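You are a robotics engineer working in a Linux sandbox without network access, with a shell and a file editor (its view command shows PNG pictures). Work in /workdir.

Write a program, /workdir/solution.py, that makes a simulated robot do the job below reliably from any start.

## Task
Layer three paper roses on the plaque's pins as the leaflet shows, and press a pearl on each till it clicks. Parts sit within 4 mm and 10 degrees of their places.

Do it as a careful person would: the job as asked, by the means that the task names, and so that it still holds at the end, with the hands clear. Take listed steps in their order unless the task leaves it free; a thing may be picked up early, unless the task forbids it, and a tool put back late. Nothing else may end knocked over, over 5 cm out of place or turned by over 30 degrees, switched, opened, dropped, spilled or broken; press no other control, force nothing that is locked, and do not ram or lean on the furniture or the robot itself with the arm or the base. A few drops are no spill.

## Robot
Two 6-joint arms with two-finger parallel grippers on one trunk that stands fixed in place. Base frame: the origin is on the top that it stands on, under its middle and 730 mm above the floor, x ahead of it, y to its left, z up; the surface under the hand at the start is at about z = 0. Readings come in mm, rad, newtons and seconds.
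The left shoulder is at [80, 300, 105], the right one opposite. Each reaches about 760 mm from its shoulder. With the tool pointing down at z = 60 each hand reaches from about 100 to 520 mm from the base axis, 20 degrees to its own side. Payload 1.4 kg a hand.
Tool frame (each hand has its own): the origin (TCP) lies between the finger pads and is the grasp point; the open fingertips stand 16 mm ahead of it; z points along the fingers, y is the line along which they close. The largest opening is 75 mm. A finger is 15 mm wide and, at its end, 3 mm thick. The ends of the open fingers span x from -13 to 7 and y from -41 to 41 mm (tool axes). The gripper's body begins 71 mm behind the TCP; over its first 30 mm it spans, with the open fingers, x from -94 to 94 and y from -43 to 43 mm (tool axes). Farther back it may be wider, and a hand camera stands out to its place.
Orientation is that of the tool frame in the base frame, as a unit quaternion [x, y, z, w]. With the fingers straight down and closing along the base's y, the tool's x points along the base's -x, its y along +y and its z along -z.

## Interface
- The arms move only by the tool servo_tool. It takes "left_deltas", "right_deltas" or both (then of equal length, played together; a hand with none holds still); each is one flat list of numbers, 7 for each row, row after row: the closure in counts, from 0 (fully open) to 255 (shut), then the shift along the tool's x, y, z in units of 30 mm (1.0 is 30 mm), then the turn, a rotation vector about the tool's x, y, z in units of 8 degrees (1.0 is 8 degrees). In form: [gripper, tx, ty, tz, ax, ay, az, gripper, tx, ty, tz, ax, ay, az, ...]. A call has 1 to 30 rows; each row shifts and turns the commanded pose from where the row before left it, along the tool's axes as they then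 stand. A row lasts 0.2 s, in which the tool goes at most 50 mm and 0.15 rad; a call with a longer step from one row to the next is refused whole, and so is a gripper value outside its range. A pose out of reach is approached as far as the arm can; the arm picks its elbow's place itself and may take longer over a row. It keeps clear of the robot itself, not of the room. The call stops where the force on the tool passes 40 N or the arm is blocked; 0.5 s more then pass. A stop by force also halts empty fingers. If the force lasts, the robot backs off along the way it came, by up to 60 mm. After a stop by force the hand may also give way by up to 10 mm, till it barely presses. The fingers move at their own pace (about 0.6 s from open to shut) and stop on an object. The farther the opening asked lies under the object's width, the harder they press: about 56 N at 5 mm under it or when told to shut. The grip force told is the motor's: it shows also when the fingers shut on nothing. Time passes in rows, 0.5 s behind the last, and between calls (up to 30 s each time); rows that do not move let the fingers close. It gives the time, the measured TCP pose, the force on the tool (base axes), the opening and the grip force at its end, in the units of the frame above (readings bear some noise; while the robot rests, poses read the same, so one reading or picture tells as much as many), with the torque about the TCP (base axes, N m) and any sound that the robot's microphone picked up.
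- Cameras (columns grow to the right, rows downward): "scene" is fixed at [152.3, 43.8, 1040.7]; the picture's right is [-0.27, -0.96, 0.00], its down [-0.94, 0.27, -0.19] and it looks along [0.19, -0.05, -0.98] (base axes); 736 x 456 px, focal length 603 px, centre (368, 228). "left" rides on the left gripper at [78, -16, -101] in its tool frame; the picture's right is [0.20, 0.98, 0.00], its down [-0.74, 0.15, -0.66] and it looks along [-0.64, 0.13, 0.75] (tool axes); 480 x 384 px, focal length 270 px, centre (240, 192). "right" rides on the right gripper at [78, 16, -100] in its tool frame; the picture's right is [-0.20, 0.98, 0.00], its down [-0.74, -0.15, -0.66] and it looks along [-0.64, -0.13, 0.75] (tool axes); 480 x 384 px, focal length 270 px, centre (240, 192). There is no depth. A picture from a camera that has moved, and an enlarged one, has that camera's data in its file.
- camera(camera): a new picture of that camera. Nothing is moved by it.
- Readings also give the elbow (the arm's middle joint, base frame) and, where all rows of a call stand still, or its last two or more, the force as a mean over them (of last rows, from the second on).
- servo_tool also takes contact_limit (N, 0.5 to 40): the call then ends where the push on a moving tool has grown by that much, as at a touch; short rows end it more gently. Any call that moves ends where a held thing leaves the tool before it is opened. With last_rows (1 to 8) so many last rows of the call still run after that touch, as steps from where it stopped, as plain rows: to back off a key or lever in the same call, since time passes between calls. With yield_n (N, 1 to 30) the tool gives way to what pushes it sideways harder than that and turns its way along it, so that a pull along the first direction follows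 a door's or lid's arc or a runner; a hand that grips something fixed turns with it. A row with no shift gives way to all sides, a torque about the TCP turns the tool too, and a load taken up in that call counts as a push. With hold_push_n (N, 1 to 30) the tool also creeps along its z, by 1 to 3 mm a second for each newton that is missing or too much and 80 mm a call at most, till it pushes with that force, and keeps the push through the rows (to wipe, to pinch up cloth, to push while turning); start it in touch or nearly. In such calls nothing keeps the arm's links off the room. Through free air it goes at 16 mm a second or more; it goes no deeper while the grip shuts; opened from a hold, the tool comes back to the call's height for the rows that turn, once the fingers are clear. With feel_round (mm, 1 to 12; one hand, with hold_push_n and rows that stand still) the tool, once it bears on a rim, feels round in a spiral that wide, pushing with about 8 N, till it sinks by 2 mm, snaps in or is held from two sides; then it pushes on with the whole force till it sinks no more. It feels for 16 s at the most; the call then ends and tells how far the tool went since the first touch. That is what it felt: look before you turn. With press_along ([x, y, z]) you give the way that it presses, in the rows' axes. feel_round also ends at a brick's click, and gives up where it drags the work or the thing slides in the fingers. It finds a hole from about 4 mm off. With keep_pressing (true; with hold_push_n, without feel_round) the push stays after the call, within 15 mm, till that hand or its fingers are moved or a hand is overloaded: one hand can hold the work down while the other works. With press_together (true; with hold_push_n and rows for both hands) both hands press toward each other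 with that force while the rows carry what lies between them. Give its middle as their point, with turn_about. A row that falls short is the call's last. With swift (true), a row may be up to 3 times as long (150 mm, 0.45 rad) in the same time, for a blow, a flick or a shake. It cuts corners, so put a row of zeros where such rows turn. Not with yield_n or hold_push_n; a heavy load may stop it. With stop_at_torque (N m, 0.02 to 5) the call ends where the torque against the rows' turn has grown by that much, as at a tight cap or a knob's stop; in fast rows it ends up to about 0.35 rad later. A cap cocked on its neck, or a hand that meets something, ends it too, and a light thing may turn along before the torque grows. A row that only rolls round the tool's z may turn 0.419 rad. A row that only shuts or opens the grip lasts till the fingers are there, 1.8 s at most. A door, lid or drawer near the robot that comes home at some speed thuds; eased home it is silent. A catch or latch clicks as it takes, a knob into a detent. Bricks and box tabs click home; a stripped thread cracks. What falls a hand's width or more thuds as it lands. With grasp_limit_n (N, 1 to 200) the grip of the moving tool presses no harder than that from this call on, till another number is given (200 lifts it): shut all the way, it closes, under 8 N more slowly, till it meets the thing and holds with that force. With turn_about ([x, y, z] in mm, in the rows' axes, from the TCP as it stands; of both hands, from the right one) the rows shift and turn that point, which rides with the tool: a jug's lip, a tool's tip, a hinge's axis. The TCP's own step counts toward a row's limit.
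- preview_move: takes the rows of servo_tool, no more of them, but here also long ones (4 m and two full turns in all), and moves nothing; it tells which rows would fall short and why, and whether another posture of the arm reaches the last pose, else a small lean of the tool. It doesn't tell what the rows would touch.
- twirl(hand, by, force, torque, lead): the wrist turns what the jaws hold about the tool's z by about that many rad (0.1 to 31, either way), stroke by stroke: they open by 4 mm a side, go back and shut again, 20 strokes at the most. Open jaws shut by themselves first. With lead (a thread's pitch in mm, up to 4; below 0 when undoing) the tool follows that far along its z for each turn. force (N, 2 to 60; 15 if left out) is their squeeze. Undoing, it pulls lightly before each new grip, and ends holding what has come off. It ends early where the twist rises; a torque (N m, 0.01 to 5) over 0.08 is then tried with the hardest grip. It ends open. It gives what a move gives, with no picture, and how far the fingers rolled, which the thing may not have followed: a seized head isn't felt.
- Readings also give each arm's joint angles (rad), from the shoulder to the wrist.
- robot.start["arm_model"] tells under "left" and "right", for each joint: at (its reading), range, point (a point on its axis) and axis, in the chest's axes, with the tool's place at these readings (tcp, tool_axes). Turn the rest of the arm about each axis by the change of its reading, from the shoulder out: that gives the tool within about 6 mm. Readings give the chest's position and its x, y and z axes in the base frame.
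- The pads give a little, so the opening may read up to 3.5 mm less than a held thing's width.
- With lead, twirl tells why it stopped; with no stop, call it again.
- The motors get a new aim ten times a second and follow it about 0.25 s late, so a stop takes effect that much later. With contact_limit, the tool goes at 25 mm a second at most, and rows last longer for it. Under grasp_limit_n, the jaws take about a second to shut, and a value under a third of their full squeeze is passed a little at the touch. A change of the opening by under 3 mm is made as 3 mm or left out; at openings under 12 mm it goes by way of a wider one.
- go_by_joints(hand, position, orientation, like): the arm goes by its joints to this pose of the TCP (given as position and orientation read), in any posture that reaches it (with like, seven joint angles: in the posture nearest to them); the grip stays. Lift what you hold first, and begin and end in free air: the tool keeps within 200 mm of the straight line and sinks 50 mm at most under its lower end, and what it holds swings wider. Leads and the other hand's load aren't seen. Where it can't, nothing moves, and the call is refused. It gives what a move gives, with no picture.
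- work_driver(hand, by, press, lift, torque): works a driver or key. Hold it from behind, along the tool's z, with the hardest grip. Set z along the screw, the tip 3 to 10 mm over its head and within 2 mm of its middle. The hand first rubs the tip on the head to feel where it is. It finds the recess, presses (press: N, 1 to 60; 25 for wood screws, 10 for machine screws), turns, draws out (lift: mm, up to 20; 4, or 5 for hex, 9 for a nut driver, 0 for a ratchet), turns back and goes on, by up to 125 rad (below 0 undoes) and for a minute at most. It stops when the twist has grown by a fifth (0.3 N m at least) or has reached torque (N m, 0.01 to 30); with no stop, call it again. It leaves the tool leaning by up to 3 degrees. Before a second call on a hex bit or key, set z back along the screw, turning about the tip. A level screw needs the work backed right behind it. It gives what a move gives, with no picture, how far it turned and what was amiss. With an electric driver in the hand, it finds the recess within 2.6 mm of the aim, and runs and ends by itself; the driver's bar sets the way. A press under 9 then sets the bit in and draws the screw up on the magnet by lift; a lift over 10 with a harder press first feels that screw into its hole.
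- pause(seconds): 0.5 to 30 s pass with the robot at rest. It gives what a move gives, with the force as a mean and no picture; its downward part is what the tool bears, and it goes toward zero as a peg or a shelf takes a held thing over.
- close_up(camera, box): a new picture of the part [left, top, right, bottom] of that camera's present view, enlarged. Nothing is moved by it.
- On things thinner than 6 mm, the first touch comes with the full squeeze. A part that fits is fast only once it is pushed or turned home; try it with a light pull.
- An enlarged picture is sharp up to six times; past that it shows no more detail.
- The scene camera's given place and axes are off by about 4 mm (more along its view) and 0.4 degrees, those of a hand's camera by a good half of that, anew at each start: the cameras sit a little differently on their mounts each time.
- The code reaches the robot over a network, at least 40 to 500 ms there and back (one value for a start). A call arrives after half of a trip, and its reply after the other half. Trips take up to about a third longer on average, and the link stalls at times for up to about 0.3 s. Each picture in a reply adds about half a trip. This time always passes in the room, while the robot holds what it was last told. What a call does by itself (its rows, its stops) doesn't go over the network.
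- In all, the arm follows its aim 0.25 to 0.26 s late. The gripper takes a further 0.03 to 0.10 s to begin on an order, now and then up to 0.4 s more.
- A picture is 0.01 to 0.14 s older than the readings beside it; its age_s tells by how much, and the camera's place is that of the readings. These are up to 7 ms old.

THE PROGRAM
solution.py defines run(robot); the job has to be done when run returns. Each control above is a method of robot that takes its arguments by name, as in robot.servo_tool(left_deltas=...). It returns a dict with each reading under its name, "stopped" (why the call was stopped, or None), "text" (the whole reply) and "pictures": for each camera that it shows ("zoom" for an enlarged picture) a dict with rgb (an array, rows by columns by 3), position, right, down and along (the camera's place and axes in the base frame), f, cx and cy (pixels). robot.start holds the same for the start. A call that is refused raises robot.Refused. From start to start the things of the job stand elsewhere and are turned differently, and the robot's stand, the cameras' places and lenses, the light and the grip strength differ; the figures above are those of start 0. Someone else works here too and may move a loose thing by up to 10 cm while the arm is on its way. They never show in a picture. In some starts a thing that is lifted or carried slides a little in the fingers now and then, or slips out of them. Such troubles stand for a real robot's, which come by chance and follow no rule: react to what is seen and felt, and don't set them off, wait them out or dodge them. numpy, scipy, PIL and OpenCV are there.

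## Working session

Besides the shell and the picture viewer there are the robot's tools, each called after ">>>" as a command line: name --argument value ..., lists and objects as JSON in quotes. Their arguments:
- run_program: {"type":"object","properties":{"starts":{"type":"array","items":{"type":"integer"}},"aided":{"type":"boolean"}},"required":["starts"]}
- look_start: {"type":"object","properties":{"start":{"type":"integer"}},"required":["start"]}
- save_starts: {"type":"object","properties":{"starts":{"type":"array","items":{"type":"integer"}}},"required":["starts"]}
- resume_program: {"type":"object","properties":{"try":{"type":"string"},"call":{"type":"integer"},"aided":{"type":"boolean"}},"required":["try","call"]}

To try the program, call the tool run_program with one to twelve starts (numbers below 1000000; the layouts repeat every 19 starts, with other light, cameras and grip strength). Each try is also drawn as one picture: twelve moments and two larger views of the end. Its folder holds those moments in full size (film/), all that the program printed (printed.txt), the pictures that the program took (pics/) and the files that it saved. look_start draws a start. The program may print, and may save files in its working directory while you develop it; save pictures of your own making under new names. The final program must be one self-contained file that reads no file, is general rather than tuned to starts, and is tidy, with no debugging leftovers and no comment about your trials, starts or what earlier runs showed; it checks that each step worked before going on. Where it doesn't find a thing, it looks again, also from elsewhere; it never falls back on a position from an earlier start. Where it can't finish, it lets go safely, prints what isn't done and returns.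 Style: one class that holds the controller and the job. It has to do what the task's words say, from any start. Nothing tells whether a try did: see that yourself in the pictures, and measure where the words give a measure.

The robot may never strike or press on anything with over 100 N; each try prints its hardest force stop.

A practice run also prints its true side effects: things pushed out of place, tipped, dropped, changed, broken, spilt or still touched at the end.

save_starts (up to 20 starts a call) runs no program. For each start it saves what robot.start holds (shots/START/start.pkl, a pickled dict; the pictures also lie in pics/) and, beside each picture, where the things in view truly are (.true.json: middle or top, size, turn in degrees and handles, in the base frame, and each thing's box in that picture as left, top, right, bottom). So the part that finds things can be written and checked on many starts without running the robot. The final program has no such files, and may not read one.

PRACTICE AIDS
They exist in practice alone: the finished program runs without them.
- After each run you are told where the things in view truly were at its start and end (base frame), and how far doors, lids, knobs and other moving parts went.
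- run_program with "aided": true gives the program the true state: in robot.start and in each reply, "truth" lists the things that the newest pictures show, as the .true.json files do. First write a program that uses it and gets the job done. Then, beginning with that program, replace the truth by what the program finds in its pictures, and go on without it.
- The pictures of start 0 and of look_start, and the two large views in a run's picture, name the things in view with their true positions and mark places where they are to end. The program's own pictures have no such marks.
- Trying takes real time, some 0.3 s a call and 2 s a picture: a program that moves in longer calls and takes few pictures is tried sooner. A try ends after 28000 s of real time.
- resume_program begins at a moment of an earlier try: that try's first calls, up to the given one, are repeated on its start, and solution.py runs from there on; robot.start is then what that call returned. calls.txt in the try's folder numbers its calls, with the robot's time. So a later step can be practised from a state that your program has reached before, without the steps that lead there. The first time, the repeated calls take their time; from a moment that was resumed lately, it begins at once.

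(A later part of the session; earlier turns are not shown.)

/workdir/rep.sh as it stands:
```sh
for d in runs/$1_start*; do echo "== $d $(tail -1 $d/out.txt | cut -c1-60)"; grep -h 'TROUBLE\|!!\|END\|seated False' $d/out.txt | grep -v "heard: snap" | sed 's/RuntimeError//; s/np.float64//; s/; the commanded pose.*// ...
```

>>> run_program --starts '[120,123,124,125,126,127,128,129]'

```text
start 120: the program ran to its end; ended at 1567 s after 982 calls; force stops 0; side effects: none; picture: runs/030_start120/film.png
truly, at the start (base frame, mm): green leaf layer middle [177.0, 464.0, 16.0], turned 110.0 degrees; green leaf layer middle [180.0, -213.0, 16.0], turned 51.0 degrees; green leaf layer middle [408.0, -89.0, 16.0], turned -46.0 degrees; large pink petal layer middle [338.0, -258.0, 16.0], turned -139.0 degrees; large yellow petal layer middle [266.0, 470.0, 16.0], turned 14.0 degrees; large teal petal layer middle [414.0, 120.0, 16.0], turned 113.0 degrees; medium pink petal layer middle [256.0, 315.0, 16.0], turned 133.0 degrees; medium yellow petal layer middle [420.0, -177.0, 16.0], turned 67.0 degrees; medium teal petal layer middle [354.0, 380.0, 16.0], turned -128.0 degrees; small pink petal layer middle [423.0, 184.0, 16.0], turned -111.0 degrees; small yellow petal layer middle [330.0, 227.0, 16.0], turned 4.0 degrees; small teal petal layer middle [289.0, -131.0, 16.0], turned 167.0 degrees; pearl cap middle [414.0, -5.0, 16.0], turned 140.0 degrees; pearl cap middle [331.0, -61.0, 16.0], turned 139.0 degrees; pearl cap middle [426.0, 277.0, 16.0], turned 73.0 degrees; wooden heart middle [399.0, -360.0, 9.0], turned -75.0 degrees
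truly, at the end (base frame, mm): green leaf layer middle [242.0, 172.0, 30.0], turned 14.0 degrees; green leaf layer middle [241.0, 28.0, 30.0], turned 121.0 degrees; green leaf layer middle [254.0, 100.0, 30.0], turned -23.0 degrees; large pink petal layer middle [242.0, 173.0, 36.0], turned -80.0 degrees; large yellow petal layer middle [254.0, 101.0, 36.0], turned -74.0 degrees; large teal petal layer middle [242.0, 29.0, 36.0], turned 130.0 degrees; medium pink petal layer middle [241.0, 173.0, 41.0], turned 65.0 degrees; medium yellow petal layer middle [253.0, 101.0, 41.0], turned 102.0 degrees; medium teal petal layer middle [242.0, 29.0, 41.0], turned 155.0 degrees; small pink petal layer middle [241.0, 173.0, 47.0], turned -70.0 degrees; small yellow petal layer middle [254.0, 101.0, 47.0], turned -24.0 degrees; small teal petal layer middle [241.0, 28.0, 47.0], turned -163.0 degrees; pearl cap middle [242.0, 28.0, 55.0], turned -7.0 degrees; pearl cap middle [254.0, 100.0, 55.0], turned 56.0 degrees; pearl cap middle [242.0, 172.0, 55.0], turned -25.0 degrees; teal t-shirt middle [238.0, -400.0, 33.0], its own corners (two of the hem, then the upper outer ends) [[159.0, -347.0, 2.0], [334.0, -327.0, 5.0], [305.0, -395.0, 1.0], [216.0, -403.0, 1.0]], the middle of its top edge [302.0, -417.0, 2.0], 18% lying open
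The pink rose is done.
The yellow rose is done.
The teal rose is done.

start 123: the program ran to its end; ended at 1414 s after 980 calls; force stops 0; side effects: none; picture: runs/030_start123/film.png
truly, at the start (base frame, mm): green leaf layer middle [458.0, 305.0, 16.0], turned -9.0 degrees; green leaf layer middle [490.0, -347.0, 16.0], turned -68.0 degrees; green leaf layer middle [383.0, -270.0, 16.0], turned -83.0 degrees; large pink petal layer middle [347.0, -406.0, 16.0], turned -174.0 degrees; large yellow petal layer middle [319.0, 336.0, 13.0], turned -110.0 degrees; large teal petal layer middle [374.0, 146.0, 16.0], turned 56.0 degrees; medium pink petal layer middle [530.0, 133.0, 16.0], turned -107.0 degrees; medium yellow petal layer middle [312.0, -217.0, 16.0], turned -166.0 degrees; small pink petal layer middle [499.0, -97.0, 16.0], turned 42.0 degrees; small yellow petal layer middle [505.0, -10.0, 16.0], turned -126.0 degrees; small teal petal layer middle [527.0, -154.0, 16.0], turned 153.0 degrees; pearl cap middle [413.0, -68.0, 16.0], turned -57.0 degrees; pearl cap middle [416.0, -12.0, 16.0], turned 96.0 degrees; pearl cap middle [524.0, -201.0, 16.0], turned 107.0 degrees; wooden heart middle [499.0, -510.0, 9.0], turned -75.0 degrees; brown project board middle [380.0, -50.0, 5.0], turned -90.0 degrees
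truly, at the end (base frame, mm): green leaf layer middle [341.0, 23.0, 30.0], turned -54.0 degrees; green leaf layer middle [341.0, -122.0, 30.0], turned -57.0 degrees; green leaf layer middle [353.0, -51.0, 30.0], turned -44.0 degrees; large pink petal layer middle [341.0, 22.0, 36.0], turned -106.0 degrees; large yellow petal layer middle [353.0, -50.0, 36.0], turned 113.0 degrees; large teal petal layer middle [341.0, -122.0, 36.0], turned 28.0 degrees; medium pink petal layer middle [341.0, 22.0, 41.0], turned -144.0 degrees; medium yellow petal layer middle [353.0, -50.0, 41.0], turned -147.0 degrees; medium teal petal layer middle [341.0, -122.0, 41.0], turned 23.0 degrees; small pink petal layer middle [342.0, 22.0, 47.0], turned 72.0 degrees; small yellow petal layer middle [353.0, -50.0, 47.0], turned -106.0 degrees; small teal petal layer middle [341.0, -122.0, 47.0], turned 176.0 degrees; pearl cap middle [354.0, -50.0, 55.0], turned 15.0 degrees; pearl cap middle [342.0, 22.0, 55.0], turned -14.0 degrees; pearl cap middle [342.0, -122.0, 55.0], turned 12.0 degrees; teal t-shirt middle [338.0, -550.0, 33.0], its own corners (two of the hem, then the upper outer ends) [[259.0, -497.0, 2.0], [434.0, -477.0, 5.0], [405.0, -545.0, 1.0], [316.0, -553.0, 1.0]], the middle of its top edge [402.0, -567.0, 2.0], 18% lying open
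The pink rose is done.
The yellow rose is done.
The teal rose is done.

start 124: the program ran to its end; ended at 1326 s after 919 calls; force stops 0; side effects: none; picture: runs/030_start124/film.png
truly, at the start (base frame, mm): green leaf layer middle [414.0, 242.0, 16.0], turned 48.0 degrees; green leaf layer middle [373.0, -440.0, 16.0], turned 33.0 degrees; green leaf layer middle [393.0, -268.0, 16.0], turned -58.0 degrees; large pink petal layer middle [470.0, -374.0, 16.0], turned 141.0 degrees; large yellow petal layer middle [185.0, 193.0, 7.0], turned 39.0 degrees; large teal petal layer middle [530.0, 80.0, 16.0], turned -177.0 degrees; medium pink petal layer middle [447.0, 74.0, 16.0], turned -13.0 degrees; medium yellow petal layer middle [232.0, -257.0, 16.0], turned -56.0 degrees; medium teal petal layer middle [531.0, 144.0, 16.0], turned -21.0 degrees; small pink petal layer middle [427.0, -103.0, 16.0], turned -68.0 degrees; small yellow petal layer middle [477.0, -58.0, 16.0], turned 162.0 degrees; small teal petal layer middle [505.0, -217.0, 16.0], turned 64.0 degrees; pearl cap middle [559.0, -283.0, 9.0], turned -28.0 degrees; pearl cap middle [530.0, -179.0, 16.0], turned 137.0 degrees; pearl cap middle [488.0, 129.0, 16.0], turned 1.0 degrees; brown project board middle [380.0, -100.0, 5.0], turned -90.0 degrees
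truly, at the end (base frame, mm): green leaf layer middle [341.0, -172.0, 30.0], turned -24.0 degrees; green leaf layer middle [353.0, -101.0, 30.0], turned 87.0 degrees; green leaf layer middle [341.0, -29.0, 30.0], turned -24.0 degrees; large pink petal layer middle [341.0, -29.0, 36.0], turned -136.0 degrees; large yellow petal layer middle [353.0, -100.0, 36.0], turned 32.0 degrees; large teal petal layer middle [341.0, -172.0, 36.0], turned 169.0 degrees; medium pink petal layer middle [341.0, -28.0, 41.0], turned -31.0 degrees; medium yellow petal layer middle [353.0, -100.0, 41.0], turned -23.0 degrees; medium teal petal layer middle [341.0, -173.0, 41.0], turned -83.0 degrees; small pink petal layer middle [341.0, -28.0, 47.0], turned -25.0 degrees; small yellow petal layer middle [353.0, -100.0, 47.0], turned 42.0 degrees; small teal petal layer middle [341.0, -172.0, 47.0], turned -12.0 degrees; pearl cap middle [354.0, -100.0, 55.0], turned -167.0 degrees; pearl cap middle [342.0, -28.0, 55.0], turned 24.0 degrees; pearl cap middle [342.0, -172.0, 55.0], turned -19.0 degrees; teal t-shirt middle [338.0, -600.0, 33.0], its own corners (two of the hem, then the upper outer ends) [[259.0, -547.0, 2.0], [434.0, -527.0, 5.0], [405.0, -595.0, 1.0], [316.0, -603.0, 1.0]], the middle of its top edge [402.0, -617.0, 2.0], 18% lying open
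The pink rose is done.
The yellow rose is done.
The teal rose is done.

start 125: the program ran to its end; ended at 1370 s after 993 calls; force stops 0; side effects: none; picture: runs/030_start125/film.png
truly, at the start (base frame, mm): green leaf layer middle [292.0, 303.0, 16.0], turned -154.0 degrees; green leaf layer middle [380.0, -192.0, 16.0], turned 10.0 degrees; green leaf layer middle [498.0, -40.0, 16.0], turned -46.0 degrees; large pink petal layer middle [473.0, -209.0, 16.0], turned -124.0 degrees; large yellow petal layer middle [481.0, 431.0, 16.0], turned -133.0 degrees; large teal petal layer middle [460.0, 295.0, 16.0], turned -176.0 degrees; medium pink petal layer middle [387.0, 278.0, 16.0], turned 157.0 degrees; medium yellow petal layer middle [210.0, 204.0, 11.0], turned 27.0 degrees; medium teal petal layer middle [261.0, 475.0, 16.0], turned -85.0 degrees; small pink petal layer middle [479.0, 114.0, 16.0], turned 45.0 degrees; small yellow petal layer middle [548.0, 243.0, 10.0], turned 93.0 degrees; small teal petal layer middle [391.0, -116.0, 16.0], turned 91.0 degrees; pearl cap middle [447.0, 70.0, 16.0], turned -141.0 degrees; pearl cap middle [507.0, 236.0, 16.0], turned -2.0 degrees; pearl cap middle [498.0, 180.0, 16.0], turned 31.0 degrees; teal t-shirt middle [338.0, -400.0, 33.0], its own corners (two of the hem, then the upper outer ends) [[259.0, -347.0, 2.0], [434.0, -327.0, 5.0], [405.0, -395.0, 1.0], [316.0, -403.0, 1.0]], the middle of its top edge [402.0, -417.0, 2.0], 18% lying open
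truly, at the end (base frame, mm): green leaf layer middle [341.0, 173.0, 30.0], turned -178.0 degrees; green leaf layer middle [341.0, 28.0, 30.0], turned 39.0 degrees; green leaf layer middle [353.0, 100.0, 30.0], turned -24.0 degrees; large pink petal layer middle [341.0, 173.0, 36.0], turned -40.0 degrees; large yellow petal layer middle [354.0, 101.0, 36.0], turned 141.0 degrees; large teal petal layer middle [341.0, 29.0, 36.0], turned 140.0 degrees; medium pink petal layer middle [341.0, 173.0, 41.0], turned 132.0 degrees; medium yellow petal layer middle [353.0, 101.0, 41.0], turned -20.0 degrees; medium teal petal layer middle [342.0, 29.0, 41.0], turned -175.0 degrees; small pink petal layer middle [341.0, 173.0, 47.0], turned -37.0 degrees; small yellow petal layer middle [354.0, 101.0, 47.0], turned 88.0 degrees; small teal petal layer middle [342.0, 29.0, 47.0], turned 83.0 degrees; pearl cap middle [342.0, 172.0, 55.0], turned 45.0 degrees; pearl cap middle [354.0, 100.0, 55.0], turned -53.0 degrees; pearl cap middle [342.0, 28.0, 55.0], turned 11.0 degrees; teal t-shirt middle [338.0, -400.0, 33.0], its own corners (two of the hem, then the upper outer ends) [[259.0, -347.0, 2.0], [434.0, -327.0, 5.0], [405.0, -395.0, 1.0], [316.0, -403.0, 1.0]], the middle of its top edge [402.0, -417.0, 2.0], 18% lying open
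The pink rose is done.
The yellow rose is done.
The teal rose is done.

start 126: the program ran to its end; ended at 1329 s after 1007 calls; force stops 0; side effects: none; picture: runs/030_start126/film.png
truly, at the start (base frame, mm): green leaf layer middle [417.0, 291.0, 11.0], turned -153.0 degrees; green leaf layer middle [208.0, -82.0, 11.0], turned -100.0 degrees; green leaf layer middle [458.0, -249.0, 16.0], turned -84.0 degrees; large pink petal layer middle [413.0, -366.0, 16.0], turned 83.0 degrees; large yellow petal layer middle [308.0, 58.0, 16.0], turned -98.0 degrees; large teal petal layer middle [451.0, 17.0, 16.0], turned 76.0 degrees; medium pink petal layer middle [510.0, -122.0, 16.0], turned 16.0 degrees; medium yellow petal layer middle [474.0, -344.0, 16.0], turned 92.0 degrees; medium teal petal layer middle [531.0, 152.0, 16.0], turned 159.0 degrees; small pink petal layer middle [537.0, 1.0, 16.0], turned -124.0 degrees; small yellow petal layer middle [376.0, 76.0, 16.0], turned -150.0 degrees; small teal petal layer middle [509.0, -187.0, 16.0], turned -66.0 degrees; pearl cap middle [420.0, 76.0, 16.0], turned 178.0 degrees; pearl cap middle [529.0, -285.0, 16.0], turned 111.0 degrees; pearl cap middle [436.0, -142.0, 16.0], turned -162.0 degrees; brown project board middle [380.0, -100.0, 5.0], turned -90.0 degrees
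truly, at the end (base frame, mm): green leaf layer middle [341.0, -172.0, 30.0], turned -146.0 degrees; green leaf layer middle [342.0, -29.0, 30.0], turned -60.0 degrees; green leaf layer middle [353.0, -101.0, 30.0], turned -63.0 degrees; large pink petal layer middle [341.0, -28.0, 36.0], turned 140.0 degrees; large yellow petal layer middle [353.0, -101.0, 36.0], turned -86.0 degrees; large teal petal layer middle [341.0, -172.0, 36.0], turned 58.0 degrees; medium pink petal layer middle [341.0, -28.0, 41.0], turned 37.0 degrees; medium yellow petal layer middle [353.0, -100.0, 41.0], turned 134.0 degrees; medium teal petal layer middle [342.0, -173.0, 41.0], turned 92.0 degrees; small pink petal layer middle [341.0, -28.0, 47.0], turned -110.0 degrees; small yellow petal layer middle [353.0, -100.0, 47.0], turned 65.0 degrees; small teal petal layer middle [341.0, -172.0, 47.0], turned 56.0 degrees; pearl cap middle [342.0, -172.0, 55.0], turned -65.0 degrees; pearl cap middle [354.0, -100.0, 55.0], turned 7.0 degrees; pearl cap middle [342.0, -28.0, 55.0], turned -15.0 degrees; teal t-shirt middle [338.0, -600.0, 33.0], its own corners (two of the hem, then the upper outer ends) [[259.0, -547.0, 2.0], [434.0, -527.0, 5.0], [405.0, -595.0, 1.0], [316.0, -603.0, 1.0]], the middle of its top edge [402.0, -617.0, 2.0], 18% lying open
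The pink rose is done.
The yellow rose is done.
The teal rose is done.

start 127: the program ran to its end; ended at 1420 s after 946 calls; force stops 0; side effects: none; picture: runs/030_start127/film.png
truly, at the start (base frame, mm): green leaf layer middle [465.0, 201.0, 16.0], turned -3.0 degrees; green leaf layer middle [309.0, -355.0, 16.0], turned -117.0 degrees; green leaf layer middle [471.0, -307.0, 16.0], turned -29.0 degrees; large pink petal layer middle [140.0, -208.0, 7.0], turned -169.0 degrees; large yellow petal layer middle [185.0, 162.0, 7.0], turned -160.0 degrees; large teal petal layer middle [480.0, 88.0, 16.0], turned 65.0 degrees; medium pink petal layer middle [387.0, 118.0, 16.0], turned -129.0 degrees; medium yellow petal layer middle [513.0, -407.0, 16.0], turned 30.0 degrees; medium teal petal layer middle [340.0, 274.0, 16.0], turned 140.0 degrees; small pink petal layer middle [508.0, -144.0, 16.0], turned -156.0 degrees; small yellow petal layer middle [459.0, -164.0, 16.0], turned 3.0 degrees; small teal petal layer middle [342.0, -258.0, 16.0], turned 1.0 degrees; pearl cap middle [427.0, -48.0, 16.0], turned -176.0 degrees; pearl cap middle [465.0, -212.0, 16.0], turned -101.0 degrees; pearl cap middle [549.0, -314.0, 7.0], turned -135.0 degrees; brown project board middle [380.0, -100.0, 5.0], turned -90.0 degrees
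truly, at the end (base frame, mm): green leaf layer middle [342.0, -172.0, 30.0], turned -111.0 degrees; green leaf layer middle [341.0, -29.0, 30.0], turned -61.0 degrees; green leaf layer middle [353.0, -101.0, 30.0], turned 6.0 degrees; large pink petal layer middle [341.0, -29.0, 36.0], turned -170.0 degrees; large yellow petal layer middle [353.0, -101.0, 36.0], turned -154.0 degrees; large teal petal layer middle [341.0, -172.0, 36.0], turned 55.0 degrees; medium pink petal layer middle [341.0, -28.0, 41.0], turned -148.0 degrees; medium yellow petal layer middle [353.0, -100.0, 41.0], turned 106.0 degrees; medium teal petal layer middle [341.0, -172.0, 41.0], turned 69.0 degrees; small pink petal layer middle [341.0, -28.0, 47.0], turned -31.0 degrees; small yellow petal layer middle [353.0, -100.0, 47.0], turned 19.0 degrees; small teal petal layer middle [341.0, -172.0, 47.0], turned 17.0 degrees; pearl cap middle [354.0, -100.0, 55.0], turned -172.0 degrees; pearl cap middle [342.0, -28.0, 55.0], turned -11.0 degrees; pearl cap middle [342.0, -172.0, 55.0], turned 39.0 degrees; teal t-shirt middle [338.0, -600.0, 33.0], its own corners (two of the hem, then the upper outer ends) [[259.0, -547.0, 2.0], [434.0, -527.0, 5.0], [405.0, -595.0, 1.0], [316.0, -603.0, 1.0]], the middle of its top edge [402.0, -617.0, 2.0], 18% lying open
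The pink rose is done.
The yellow rose is done.
The teal rose is done.

start 128: the program ran to its end; ended at 1477 s after 1042 calls; force stops 0; side effects: none; picture: runs/030_start128/film.png
truly, at the start (base frame, mm): green leaf layer middle [475.0, 285.0, 16.0], turned 126.0 degrees; green leaf layer middle [267.0, -322.0, 16.0], turned 94.0 degrees; green leaf layer middle [455.0, -190.0, 16.0], turned 164.0 degrees; large pink petal layer middle [343.0, -278.0, 16.0], turned 102.0 degrees; large yellow petal layer middle [184.0, 257.0, 7.0], turned 113.0 degrees; large teal petal layer middle [477.0, 174.0, 16.0], turned 2.0 degrees; medium pink petal layer middle [347.0, 172.0, 16.0], turned 71.0 degrees; medium yellow petal layer middle [269.0, -215.0, 16.0], turned -74.0 degrees; medium teal petal layer middle [256.0, 269.0, 16.0], turned -113.0 degrees; small pink petal layer middle [502.0, -4.0, 16.0], turned 31.0 degrees; small yellow petal layer middle [526.0, -99.0, 16.0], turned 123.0 degrees; small teal petal layer middle [377.0, -220.0, 16.0], turned -142.0 degrees; pearl cap middle [551.0, 180.0, 7.0], turned -16.0 degrees; pearl cap middle [501.0, 123.0, 16.0], turned 88.0 degrees; pearl cap middle [519.0, -197.0, 16.0], turned 135.0 degrees; wooden heart middle [499.0, -460.0, 9.0], turned -75.0 degrees
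truly, at the end (base frame, mm): green leaf layer middle [341.0, 72.0, 30.0], turned 86.0 degrees; green leaf layer middle [341.0, -72.0, 30.0], turned 141.0 degrees; green leaf layer middle [353.0, 0.0, 30.0], turned -167.0 degrees; large pink petal layer middle [342.0, 72.0, 36.0], turned 153.0 degrees; large yellow petal layer middle [353.0, 1.0, 36.0], turned 68.0 degrees; large teal petal layer middle [341.0, -72.0, 36.0], turned -32.0 degrees; medium pink petal layer middle [341.0, 73.0, 41.0], turned 61.0 degrees; medium yellow petal layer middle [354.0, 0.0, 41.0], turned -51.0 degrees; medium teal petal layer middle [342.0, -72.0, 41.0], turned -129.0 degrees; small pink petal layer middle [341.0, 73.0, 47.0], turned 30.0 degrees; small yellow petal layer middle [354.0, 0.0, 47.0], turned 176.0 degrees; small teal petal layer middle [341.0, -72.0, 47.0], turned -114.0 degrees; pearl cap middle [354.0, 0.0, 55.0], turned -75.0 degrees; pearl cap middle [342.0, 72.0, 55.0], turned 19.0 degrees; pearl cap middle [342.0, -72.0, 55.0], turned 68.0 degrees; teal t-shirt middle [338.0, -500.0, 33.0], its own corners (two of the hem, then the upper outer ends) [[259.0, -447.0, 2.0], [434.0, -427.0, 5.0], [405.0, -495.0, 1.0], [316.0, -503.0, 1.0]], the middle of its top edge [402.0, -517.0, 2.0], 18% lying open
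The pink rose is done.
The yellow rose is done.
The teal rose is done.

start 129: the program ran to its end; ended at 1303 s after 994 calls; force stops 0; side effects: none; picture: runs/030_start129/film.png
truly, at the start (base frame, mm): green leaf layer middle [225.0, 223.0, 16.0], turned 21.0 degrees; green leaf layer middle [503.0, -294.0, 16.0], turned -26.0 degrees; green leaf layer middle [455.0, -190.0, 16.0], turned 164.0 degrees; large pink petal layer middle [285.0, -240.0, 16.0], turned 125.0 degrees; large yellow petal layer middle [536.0, 259.0, 16.0], turned -141.0 degrees; large teal petal layer middle [439.0, -106.0, 16.0], turned 129.0 degrees; medium pink petal layer middle [452.0, 84.0, 16.0], turned -172.0 degrees; medium yellow petal layer middle [265.0, -332.0, 16.0], turned -111.0 degrees; medium teal petal layer middle [280.0, 317.0, 16.0], turned 17.0 degrees; small pink petal layer middle [377.0, -227.0, 16.0], turned -122.0 degrees; small yellow petal layer middle [496.0, 2.0, 16.0], turned 149.0 degrees; small teal petal layer middle [370.0, -158.0, 16.0], turned -138.0 degrees; pearl cap middle [531.0, -128.0, 16.0], turned -94.0 degrees; pearl cap middle [535.0, -13.0, 16.0], turned -74.0 degrees; pearl cap middle [537.0, 202.0, 16.0], turned -68.0 degrees; wooden heart middle [499.0, -460.0, 9.0], turned -75.0 degrees
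truly, at the end (base frame, mm): green leaf layer middle [342.0, 72.0, 30.0], turned -6.0 degrees; green leaf layer middle [341.0, -72.0, 30.0], turned 27.0 degrees; green leaf layer middle [353.0, -1.0, 30.0], turned -168.0 degrees; large pink petal layer middle [341.0, 72.0, 36.0], turned 151.0 degrees; large yellow petal layer middle [354.0, 0.0, 36.0], turned -177.0 degrees; large teal petal layer middle [342.0, -72.0, 36.0], turned 139.0 degrees; medium pink petal layer middle [341.0, 72.0, 41.0], turned 172.0 degrees; medium yellow petal layer middle [353.0, 0.0, 41.0], turned -33.0 degrees; medium teal petal layer middle [341.0, -72.0, 41.0], turned -35.0 degrees; small pink petal layer middle [341.0, 72.0, 47.0], turned -53.0 degrees; small yellow petal layer middle [353.0, 0.0, 47.0], turned 151.0 degrees; small teal petal layer middle [341.0, -72.0, 47.0], turned -116.0 degrees; pearl cap middle [354.0, 0.0, 55.0], turned 67.0 degrees; pearl cap middle [342.0, -72.0, 55.0], turned 124.0 degrees; pearl cap middle [342.0, 72.0, 55.0], turned -21.0 degrees; teal t-shirt middle [338.0, -500.0, 33.0], its own corners (two of the hem, then the upper outer ends) [[259.0, -447.0, 2.0], [434.0, -427.0, 5.0], [405.0, -495.0, 1.0], [316.0, -503.0, 1.0]], the middle of its top edge [402.0, -517.0, 2.0], 18% lying open
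The pink rose is done.
The yellow rose is done.
The teal rose is done.
```

```bash
cd /workdir; sh rep.sh 030; for d in runs/030_start*; do echo $d $(grep -c " plan " $d/out.txt) $(grep -c "plan pearl" $d/out.txt); done
```

```text
== runs/030_start120 [982  1567] done [5, 5, 5] cpu 56.74
[214   359] TROUBLE ('it has slid in the fingers') ['thread']
[229   384]   seated False (-0.25, (3.0456692496189444)) 0.0
[392   621] TROUBLE ('it has slid in the fingers') ['thread']
[407   647]   seated False (-5.0, (3.0427431971509056)) 
[542   856] TROUBLE ('it has slid in the fingers') ['thread']
[560   887]   seated False (-5.75, (3.0138307231757913)) 
== runs/030_start123 [980  1414] done [5, 5, 5] cpu 79.04
[612   856] TROUBLE ('it has slid in the fingers') ['thread']
[630   884]   seated False (-5.75, (3.415082582843564)) 
== runs/030_start124 [919  1326] done [5, 5, 5] cpu 66.56
== runs/030_start125 [993  1370] done [5, 5, 5] cpu 70.08
[524   719]   seated False (-5.75, (2.947934788559888)) 
== runs/030_start126 [1007  1329] done [5, 5, 5] cpu 82.02
[278   357] TROUBLE ('it has slid in the fingers') ['thread']
[293   376]   seated False (-1.25, (2.668318311970965)) 0.0
[634   806] TROUBLE ('it has slid in the fingers') ['thread']
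[652   832]   seated False (-6.0, (4.108994764860917)) 
== runs/030_start127 [946  1420] done [5, 5, 5] cpu 77.94
[252   395]    !! servo_tool None ["left hand out of reach, approached as far as the arm can: row 12 (row 12: the arm would meet the robot's body; sho
[252   395] TROUBLE ("the arm can't get there") ['approach', 'travel', 'go', 'pass_through', 'follow', 'play_aims']
== runs/030_start128 [1042  1477] done [5, 5, 5] cpu 82.32
[513   634]   seated False (4.75, (3.0909995911882)) 
== runs/030_start129 [994  1303] done [5, 5, 5] cpu 73.43
[192   262] TROUBLE ('it has slid in the fingers') ['thread']
[206   283]   seated False (-2.0, (2.457136716086482)) 0.0
[424   540] TROUBLE ('it has slid in the fingers') ['thread']
[439   559]   seated False (-5.75, (3.678603799448244)) 
runs/030_start120 22 7
runs/030_start123 27 8
runs/030_start124 24 9
runs/030_start125 23 6
runs/030_start126 29 9
runs/030_start127 28 10
runs/030_start128 27 9
runs/030_start129 24 7
```

```bash
cd /workdir; grep -n -B14 -A12 "seated False" runs/030_start125/out.txt | cut -c1-190; echo; grep -n -B14 -A12 "seated False" runs/030_start128/out.txt | cut -c1-190; echo; grep -n -B5 -A6 "TROUBLE" runs/030_start127/out.txt | cut -c1-420
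```

```text
107-[438   591] plan medium yellow [365.9 270.2  16. ] tilt 0 az -0 n1 q[1.   0.98 0.   0.  ] | left head -0 (bear -4 r 296) lean 0 end None crowd 0.0 0.2s
108-[442   598]   inspect True medium yellow [365.8 270.3  16. ] tilt 0 az 0 n2 q[0.99 0.98 0.04 0.  ]
109-[445   602]   centred 2 calls; aim [ 0.5  -0.09 20.  ] at [ 1.9   0.15 20.93] moved [-0.06  0.1 ] clarity 3.25
110-[446   606]   grip opening 34.6 tipz 13.93 moved [-0.06  0.17  0.07]
111-[448   606]   hold [ 1.79 -0.3  20.72] rise 0.13 push -0.32 clarity 3.09
112-[451   611]   check [-0.   -0.05] base-pin [-1.14  0.8   6.99] axis [ 0.04 -0.5 ] open 34.6
113-[462   620]   lined 11 calls [ 1.53 -0.95  6.57] plaque [339.9   90.22   0.07]
114-[468   627]   sunk 6 calls -0.69 r 358.52
115-[470   627]   check [-0.07  0.08] base-pin [ 0.03  0.27 -5.99] axis [ 1.22 -1.33] open 34.6
116-[475   633]   seated True (-0.5, np.float64(3.9544921873120766)) 
117-[475   633] ===== medium 2
118-[495   668]    found small teal [ 401.5 -125.9   16. ] tilt 0 az 0 n1 q[1.   0.97 0.   0.  ] 
119-[500   676]    unnamed ['small'] teal [ 374. -321.    7.]
120-[503   679]    found small teal [ 401.5 -125.5   16. ] tilt 0 az -180 n1 q[1.   0.97 0.   0.  ] 
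121:[524   719]   seated False (-5.75, np.float64(2.947934788559888)) 
122-[541   747]    found medium teal [271.1 464.8  16. ] tilt 0 az 0 n1 q[0.89 0.93 0.   0.  ] 
123-[541   747] plan medium teal [271.1 464.8  16. ] tilt 0 az 0 n1 q[0.89 0.93 0.   0.  ] | left head 40 (bear 41 r 265) lean 0 end None crowd 0.0 0.2s
124-[545   755]   inspect True medium teal [271.1 464.8  16. ] tilt 0 az -180 n2 q[0.94 0.96 0.   0.  ]
125-[555   764]   centred 8 calls; aim [ 0.5 -0.2 20. ] at [ 0.12  0.05 19.7 ] moved [0.09 0.28] clarity 3.69
126-[556   768]   grip opening 34.6 tipz 12.7 moved [-0.73  0.75  0.26]
127-[558   768]   hold [ 0.06 -0.3  19.33] rise 0.34 push -0.15 clarity 3.47
128-[561   775]   check [ 0.1  -0.08] base-pin [-0.2   0.55 13.26] axis [-0.1  -0.63] open 35.0
129-[563   777]   lined 1 calls [ 0.8  -0.3   6.03] plaque [339.81  90.28   0.08]
130-[569   784]   sunk 6 calls -0.89 r 393.53
131-[571   784]   check [0.05 0.14] base-pin [-0.16  0.42 -6.14] axis [ 1.56 -2.23] open 35.0
132-[576   790]   seated True (-0.25, np.float64(3.3069105418975417)) 
133-[576   790] ===== small 0

106-[450   561]   lined 9 calls [1.13 0.49 5.73] plaque [319.83  -9.81  -0.09]
107-[458   569]   sunk 8 calls 0.23 r 425.18
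108-[460   569]   check [0.05 0.04] base-pin [ 0.23 -0.59 -5.23] axis [0.6  1.38] open 35.0
109-[465   574]   seated True (-0.25, np.float64(3.2004085665562227)) 
110-[465   574] ===== medium 2
111-[465   574] plan medium teal [245.7 259.9  16. ] tilt 0 az 0 n1 q[0.91 0.91 0.   0.  ] | left head -40 (bear -10 r 187) lean 12 end None crowd 0.0 0.8s
112-[472   590]   inspect True medium teal [245.7 259.9  16. ] tilt 0 az 0 n2 q[0.89 0.91 0.   0.  ]
113-[492   611]   centred 19 calls; aim [ 3.83 -0.18 19.76] at [ 4.16  0.33 19.35] moved [ 0.67 -0.99] clarity 2.81
114-[493   614]   grip opening 34.6 tipz 13.15 moved [ 0.51  0.72 -0.18]
115-[495   614]   hold [ 3.86 -0.33 18.76] rise 0.64 push -0.42 clarity 2.63
116-[498   621]   check [ 0.03 -0.05] base-pin [-0.09  0.08  6.55] axis [-0.47 -0.69] open 34.6
117-[501   623]   lined 3 calls [ 0.27 -0.5   5.76] plaque [319.75  -9.87   0.01]
118-[506   628]   sunk 5 calls 0.02 r 461.65
119-[508   628]   check [-0.14  0.04] base-pin [-0.38  0.23 -5.06] axis [ 0.22 -1.64] open 34.6
120:[513   634]   seated False (4.75, np.float64(3.0909995911882)) 
121-[520   650]    found small teal [ 367.1 -229.8   16. ] tilt 0 az 0 n1 q[1.   0.99 0.   0.  ] 
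122-[523   653]    found small teal [ 367.1 -229.6   16. ] tilt 0 az 0 n1 q[1.   0.99 0.   0.  ] 
123-[528   660]    found small teal [ 368.3 -229.9   16. ] tilt 0 az -180 n1 q[1.   0.97 0.   0.  ] 
124-[531   664]    found small teal [ 366.9 -230.1   16. ] tilt 0 az -180 n1 q[0.99 0.99 0.   0.  ] 
125-[541   684]    unnamed ['medium'] teal [ 349. -131.   16.]
126-[568   730]   seated True (1.5, np.float64(3.586399656841444)) 
127-[568   730] ===== small 0
128-[568   730] plan small pink [492.5 -14.5  16. ] tilt 0 az 0 n1 q[1.   0.98 0.   0.  ] | left head -40 (bear -35 r 529) lean 28 end 28 crowd 0.0 2.1s
129-[575   750]   inspect True small pink [492.5 -14.5  16. ] tilt 0 az 0 n2 q[1.   0.98 0.   0.  ]
130-[581   762]   grip opening 23.8 tipz 17.82 moved [ 0.24  0.18 -0.02]
131-[581   762]   put_down
132-[589   775]    found small pink [316.8 176.1  16. ] tilt 0 az 0 n1 q[0.93 0.97 0.   0.  ] 

57-[243   371]   check [-0.    0.02] base-pin [-0.17 -0.26 -5.72] axis [2.62 0.99] open 57.4
58-[248   377]   seated True (0.25, np.float64(2.84457659170755)) 0.94
59-[248   377] ===== large 0
60-[248   377] plan large pink [ 149.8 -218.1    7. ] tilt 0 az 0 n1 q[0.99 0.98 0.   0.  ] | left head -50 (bear -81 r 515) lean 20 end None crowd 0.0 1.0s
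61-[252   395]    !! servo_tool None ["left hand out of reach, approached as far as the arm can: row 12 (row 12: the arm would meet the robot's body; short by 6.0 mm and 0.017 rad)"]
62:[252   395] TROUBLE RuntimeError("the arm can't get there") ['approach', 'travel', 'go', 'pass_through', 'follow', 'play_aims']
63-[254   399] plan large pink [ 149.8 -218.1    7. ] tilt 0 az 0 n1 q[0.99 0.98 0.   0.  ] | right head 50 (bear 54 r 124) lean -28 end -22 crowd 0.0 2.4s
64-[262   421]   inspect True large pink [ 149.8 -218.1    7. ] tilt 0 az -0 n2 q[0.99 0.98 0.   0.  ]
65-[265   429]   grip opening 46.2 tipz 5.53 moved [0.01 0.09 0.  ]
66-[265   429]   put_down
67-[274   444]    found large pink [ 368.9 -351.1   16. ] tilt 0 az -180 n1 q[1.   0.98 0.   0.  ] 
68-[274   444]   put at [ 366.92 -350.05   17.46]
```

```bash
cd /workdir; cat lm.py; sed -n 505,516p runs/030_start128/calls.txt | cut -c1-160; python lm.py 030_start128 3 520 508 511 512 513 567 568 2>&1 | tail -3; grep -h "seated" runs/0{28,29,30}_start*/out.txt | grep -o "([-0-9.]*," | tr -d '(,' | sort -n | uniq -c
```

```text
import sys,pickle,numpy as np,cv2,glob,os
def tile(ims,cols,w,out='tmp/a.png'):
    ims=[cv2.resize(i,(w,int(w*.8)),interpolation=cv2.INTER_AREA if i.shape[1]>w else cv2.INTER_CUBIC) for i in ims]
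    while len(ims)%cols: ims.append(0*ims[0])
    cv2.imwrite(out,np.vstack([np.hstack(ims[k:k+cols]) for k in range(0,len(ims),cols)])[...,::-1])
class Pic(dict):
    def __getitem__(s,k):
        if k=='rgb' and 'jpg' in s: return np.ascontiguousarray(cv2.imdecode(np.frombuffer(s['jpg'],np.uint8),1)[...,::-1])
        return dict.__getitem__(s,k)
def load(run):
    d=sorted(glob.glob(f'/workdir/runs/{run}*'),key=len)[0]
    if os.path.exists(d+'/log.pkl'): return pickle.load(open(d+'/log.pkl','rb'))
    log=[]; f=open(d+'/log.stream','rb')
    while 1:
        try: e=pickle.load(f)
        except Exception: break
        e[2]['pictures']={k:Pic(v) for k,v in e[2]['pictures'].items()}; log.append(e)
    return log
def lab(im,t): im=np.ascontiguousarray((255*(im/255)**.8).astype('u1')); cv2.putText(im,str(t),(4,18),0,.6,(255,255,0),2); return im
def pic(log,i): return list(log[int(i)][2]['pictures'].values())[0]['rgb']
if __name__=='__main__':
    log=load(sys.argv[1])
    tile([lab(pic(log,i),i) for i in sys.argv[4:]],int(sys.argv[2]),int(sys.argv[3]))
505 627.5 s servo_tool
506 628.5 s servo_tool
507 628.6 s camera
508 628.8 s close_up
509 630.1 s servo_tool
510 632.3 s servo_tool
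511 634.1 s servo_tool
512 634.2 s camera
513 634.5 s close_up
514 641.2 s servo_tool
515 642.9 s servo_tool
516 643.7 s go_by_joints
    def pic(log,i): return list(log[int(i)][2]['pictures'].values())[0]['rgb']
                           ~~~~~~~~~~~~~~~~~~~~~~~~~~~~~~~~~~~~~~~~~^^^
IndexError: list index out of range
      1 -6.0
      4 -5.75
      1 -5.0
      1 -4.5
      2 -2.25
      2 -2.0
      5 -1.5
     16 -1.25
     26 -1.0
     48 -0.75
     46 -0.5
     41 -0.25
     25 0.0
     15 0.25
      8 0.5
      2 0.75
      4 1.0
      2 1.25
      1 1.5
      1 2.0
      1 4.75grep: runs/028_start*/out.txt: No such file or directory
```

View /workdir/tmp/a.png

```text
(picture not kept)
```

```bash
cd /workdir; python lm.py 030_start128 3 480 508 512 513 567 568 465 2>&1 | tail -3; grep -n "plan\|=====\|seated" runs/030_start128/out.txt | sed -n '/medium 2/,$p' | cut -c1-110 | head -22
```

```text
110:[465   574] ===== medium 2
111:[465   574] plan medium teal [245.7 259.9  16. ] tilt 0 az 0 n1 q[0.91 0.91 0.   0.  ] | left head -40 (be
120:[513   634]   seated False (4.75, np.float64(3.0909995911882)) 
126:[568   730]   seated True (1.5, np.float64(3.586399656841444)) 
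127:[568   730] ===== small 0
128:[568   730] plan small pink [492.5 -14.5  16. ] tilt 0 az 0 n1 q[1.   0.98 0.   0.  ] | left head -40 (bea
134:[589   775] plan small pink [316.8 176.1  16. ] tilt 0 az 0 n1 q[0.93 0.97 0.   0.  ] | left head -20 (bea
143:[631   820]   seated True (-0.25, np.float64(2.7724084693109963)) 
144:[631   820] ===== small 1
145:[631   820] plan small yellow [ 515.9 -108.6   16. ] tilt 0 az 0 n1 q[0.99 0.86 0.   0.  ] | left head -40
148:[641   845] plan small yellow [ 515.2 -108.8   16. ] tilt 0 az 0 n1 q[1.   0.96 0.   0.  ] | left head -40
151:[654   881] plan small yellow [ 515.8 -109.    16. ] tilt 0 az -0 n1 q[0.98 0.96 0.   0.  ] | left head -4
154:[667   917] plan small yellow [ 515.5 -108.8   16. ] tilt 0 az -0 n1 q[1.   0.98 0.   0.  ] | left head -4
160:[690   965] plan small yellow [320.5 174.9  16. ] tilt 0 az 0 n1 q[0.97 0.98 0.   0.  ] | left head -80 (b
169:[745  1026]   seated True (1.0, np.float64(2.4879816644501207)) 
170:[745  1026] ===== small 2
171:[745  1026] plan small teal [ 366.9 -230.1   16. ] tilt 0 az -180 n1 q[0.99 0.99 0.   0.  ] | right head 1
180:[781  1073]   seated True (-0.5, np.float64(2.5353830529589754)) 
181:[781  1073] ===== pearl 0
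182:[781  1073] plan pearl white [491.1 114.9  15.9] tilt 90 az -90 n1 q[0.99 0.98 0.   0.9 ] | left head -0 (
188:[801  1114] plan pearl white [319.3 171.5  16. ] tilt 90 az -153 n1 q[0.9  0.99 0.   0.89] | left head 30 
194:[819  1151] plan pearl white [295.4 225.5  16. ] tilt 0 az 180 n1 q[0.98 0.65 0.   0.88] | left head -20 (
```

View /workdir/tmp/a.png

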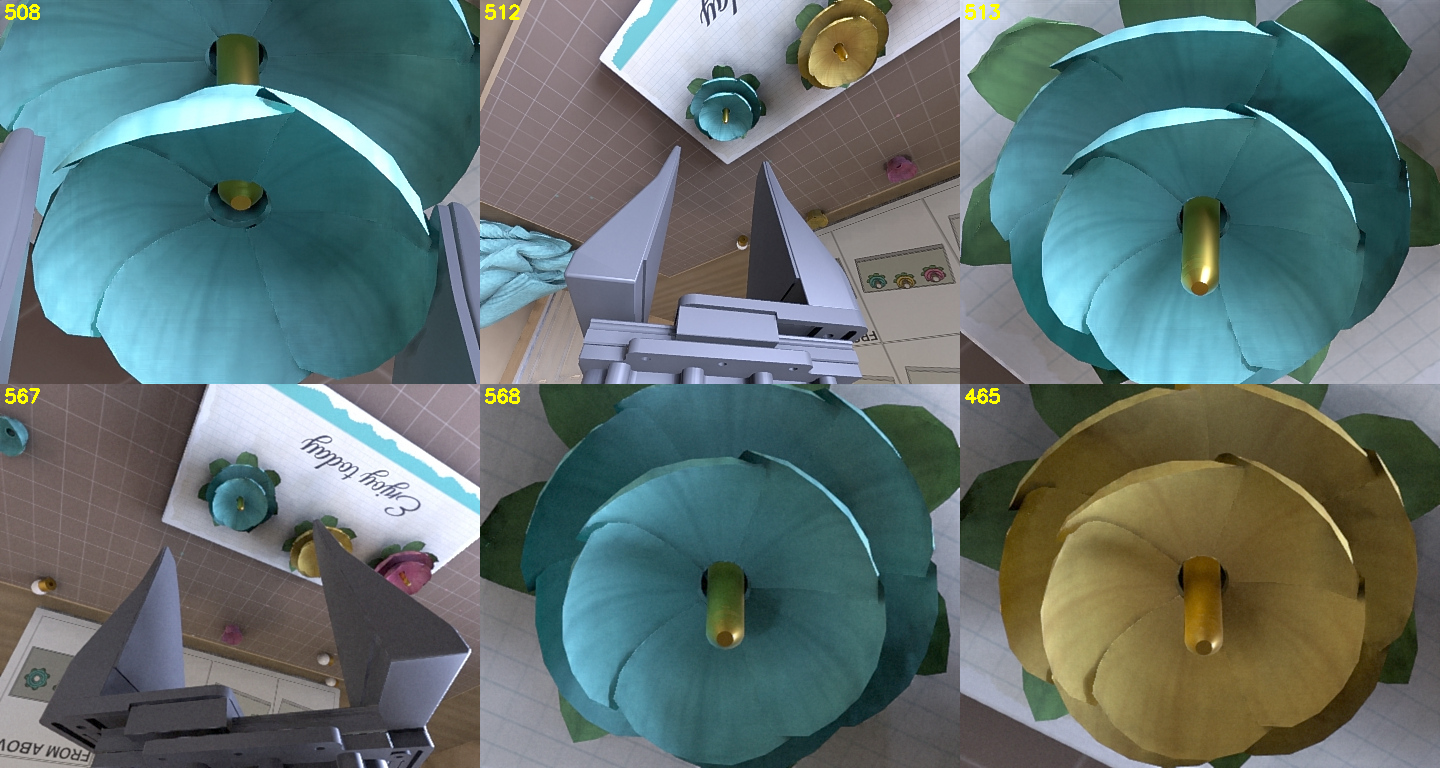

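```bash
cd /workdir; sed -n 145,169p runs/030_start128/out.txt | cut -c1-200; cat rp.py | head -40; grep -n "is_on_pin" -A14 dev.py | head -40; grep -n "DEV" src/*.py | cut -c1-220
```

```text
[631   820] plan small yellow [ 515.9 -108.6   16. ] tilt 0 az 0 n1 q[0.99 0.86 0.   0.  ] | left head -40 (bear -41 r 606) lean 40 end 40 crowd 0.0 3.2s
[635   829]   inspect False small yellow [ 515.9 -108.7   16. ] tilt 0 az 0 n1 q[0.99 0.53 0.   0.  ]
[641   845]    found small yellow [ 515.2 -108.8   16. ] tilt 0 az 0 n1 q[1.   0.96 0.   0.  ] 
[641   845] plan small yellow [ 515.2 -108.8   16. ] tilt 0 az 0 n1 q[1.   0.96 0.   0.  ] | left head -40 (bear -42 r 606) lean 40 end 40 crowd 0.0 3.1s
[648   865]   inspect False small yellow [ 515.5 -108.6   16. ] tilt 0 az 180 n1 q[0.96 0.51 0.   0.  ]
[654   881]    found small yellow [ 515.8 -109.    16. ] tilt 0 az -0 n1 q[0.98 0.96 0.   0.  ] 
[654   881] plan small yellow [ 515.8 -109.    16. ] tilt 0 az -0 n1 q[0.98 0.96 0.   0.  ] | left head -40 (bear -41 r 606) lean 40 end 40 crowd 0.0 3.1s
[661   901]   inspect False small yellow [ 515.8 -108.6   16. ] tilt 0 az -180 n1 q[0.99 0.59 0.   0.  ]
[667   917]    found small yellow [ 515.5 -108.8   16. ] tilt 0 az -0 n1 q[1.   0.98 0.   0.  ] 
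[667   917] plan small yellow [ 515.5 -108.8   16. ] tilt 0 az -0 n1 q[1.   0.98 0.   0.  ] | left head -40 (bear -42 r 606) lean 40 end 40 crowd 0.0 3.1s
[674   936]   inspect True small yellow [ 515.9 -109.    16. ] tilt 0 az 0 n1 q[0.99 0.84 0.   0.  ]
[680   949]   grip opening 23.8 tipz 21.11 moved [-0.09 -0.01  0.  ]
[680   949]   put_down
[690   965]    found small yellow [320.5 174.9  16. ] tilt 0 az 0 n1 q[0.97 0.98 0.   0.  ] 
[690   965]   put at [320.09 175.23  16.24]
[690   965] plan small yellow [320.5 174.9  16. ] tilt 0 az 0 n1 q[0.97 0.98 0.   0.  ] | left head -80 (bear -24 r 284) lean 4 end None crowd 0.0 0.2s
[694   974]   inspect True small yellow [319.6 174.8  16. ] tilt 0 az 0 n2 q[0.9  0.99 0.   0.  ]
[716   997]   centred 19 calls; aim [ 1.62 -0.42 19.97] at [ 2.29  0.23 21.16] moved [-0.25  0.09] clarity 2.49
[717  1001]   grip opening 24.1 tipz 14.31 moved [0.93 0.84 0.01]
[719  1001]   hold [ 1.95 -0.57 20.64] rise 0.65 push -0.43 clarity 2.36
[722  1006]   check [ 0.08 -0.06] base-pin [ 0.14  0.53 10.08] axis [-0.37  0.19] open 24.1
[732  1015]   lined 9 calls [ 0.62 -1.06  6.5 ] plaque [319.87  -9.94   0.08]
[738  1021]   sunk 6 calls -0.66 r 415.4
[740  1021]   check [0.07 0.07] base-pin [ 0.19 -0.68 -5.86] axis [ 1.01 -1.03] open 24.1
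[745  1026]   seated True (1.0, np.float64(2.4879816644501207)) 
from dev import *
from lm import *
class Replay:
    class Refused(Exception): pass
    def __init__(s,log): s.log=log; s.i=0; s.start=log[0][2]; s.tag=None
    def __getattr__(s,n):
        def f(**k):
            s.i+=1
            assert s.log[s.i][0]==n,(s.i,n,s.log[s.i][0])
            return s.log[s.i][2]
        return f
72:    def is_on_pin(s,*a):
73:        r=super().is_on_pin(*a); s.robot.p('  seated',r,getattr(s,'seat_info',''),getattr(s,'seat_ring','') if a[0]=='leaf' else ''); return r
74-def getview(log,i):
75-    v=Record(**log[i][1]['view']); v.rgb=list(log[i][2]['pictures'].values())[0]['rgb']; h=Record(side=v.side,mount=v.mount,opening=v.opening); v.free=RoseJob.free_of_gripper(h,v)
76-    J=RoseJob(None); J.mat,J.plaque,J.heights=v.mat,v.plaque,v.heights; return J,v
src/b_arm.py:8:        self.hands = {side: self.new_hand(side) for side in SIDES if robot}  # DEV: self.hands = {side: self.new_hand(side) for side in SIDES}
src/c_see.py:279:        view.plaque_fit = int(fewest), int(fits.sum()), int(free.sum())  # DEV
src/d_parts.py:162:        part.fits = fits  # DEV
src/d_parts.py:249:        part.quality = judged, borne, spill, part.kind == "pearl" and self.pearl_edges(close, part.centre[None], part.axis[None])[0]  # DEV
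src/g_hold.py:58:        plan.clarity = clarity  # DEV
src/g_hold.py:92:            self.held_info(plan, before, rise, push)  # DEV
src/g_hold.py:131:        plan.slid = (pixel - project(close, base)) / close.scale  # DEV
src/g_hold.py:192:            self.seat_info = self.pearl_edges(close, centres, UP + 0 * centres).max()  # DEV
src/g_hold.py:195:        if kind == "leaf": self.seat_ring = sample(self.colours(close)[0]["green"].astype(np.float32), ring).mean()  # DEV
src/g_hold.py:203:        self.seat_info = PIN_TOP + rises[score.argmax()].item() - hub, score.max() / np.median(score)  # DEV
src/h_job.py:91:                self.trouble(error)  # DEV
```

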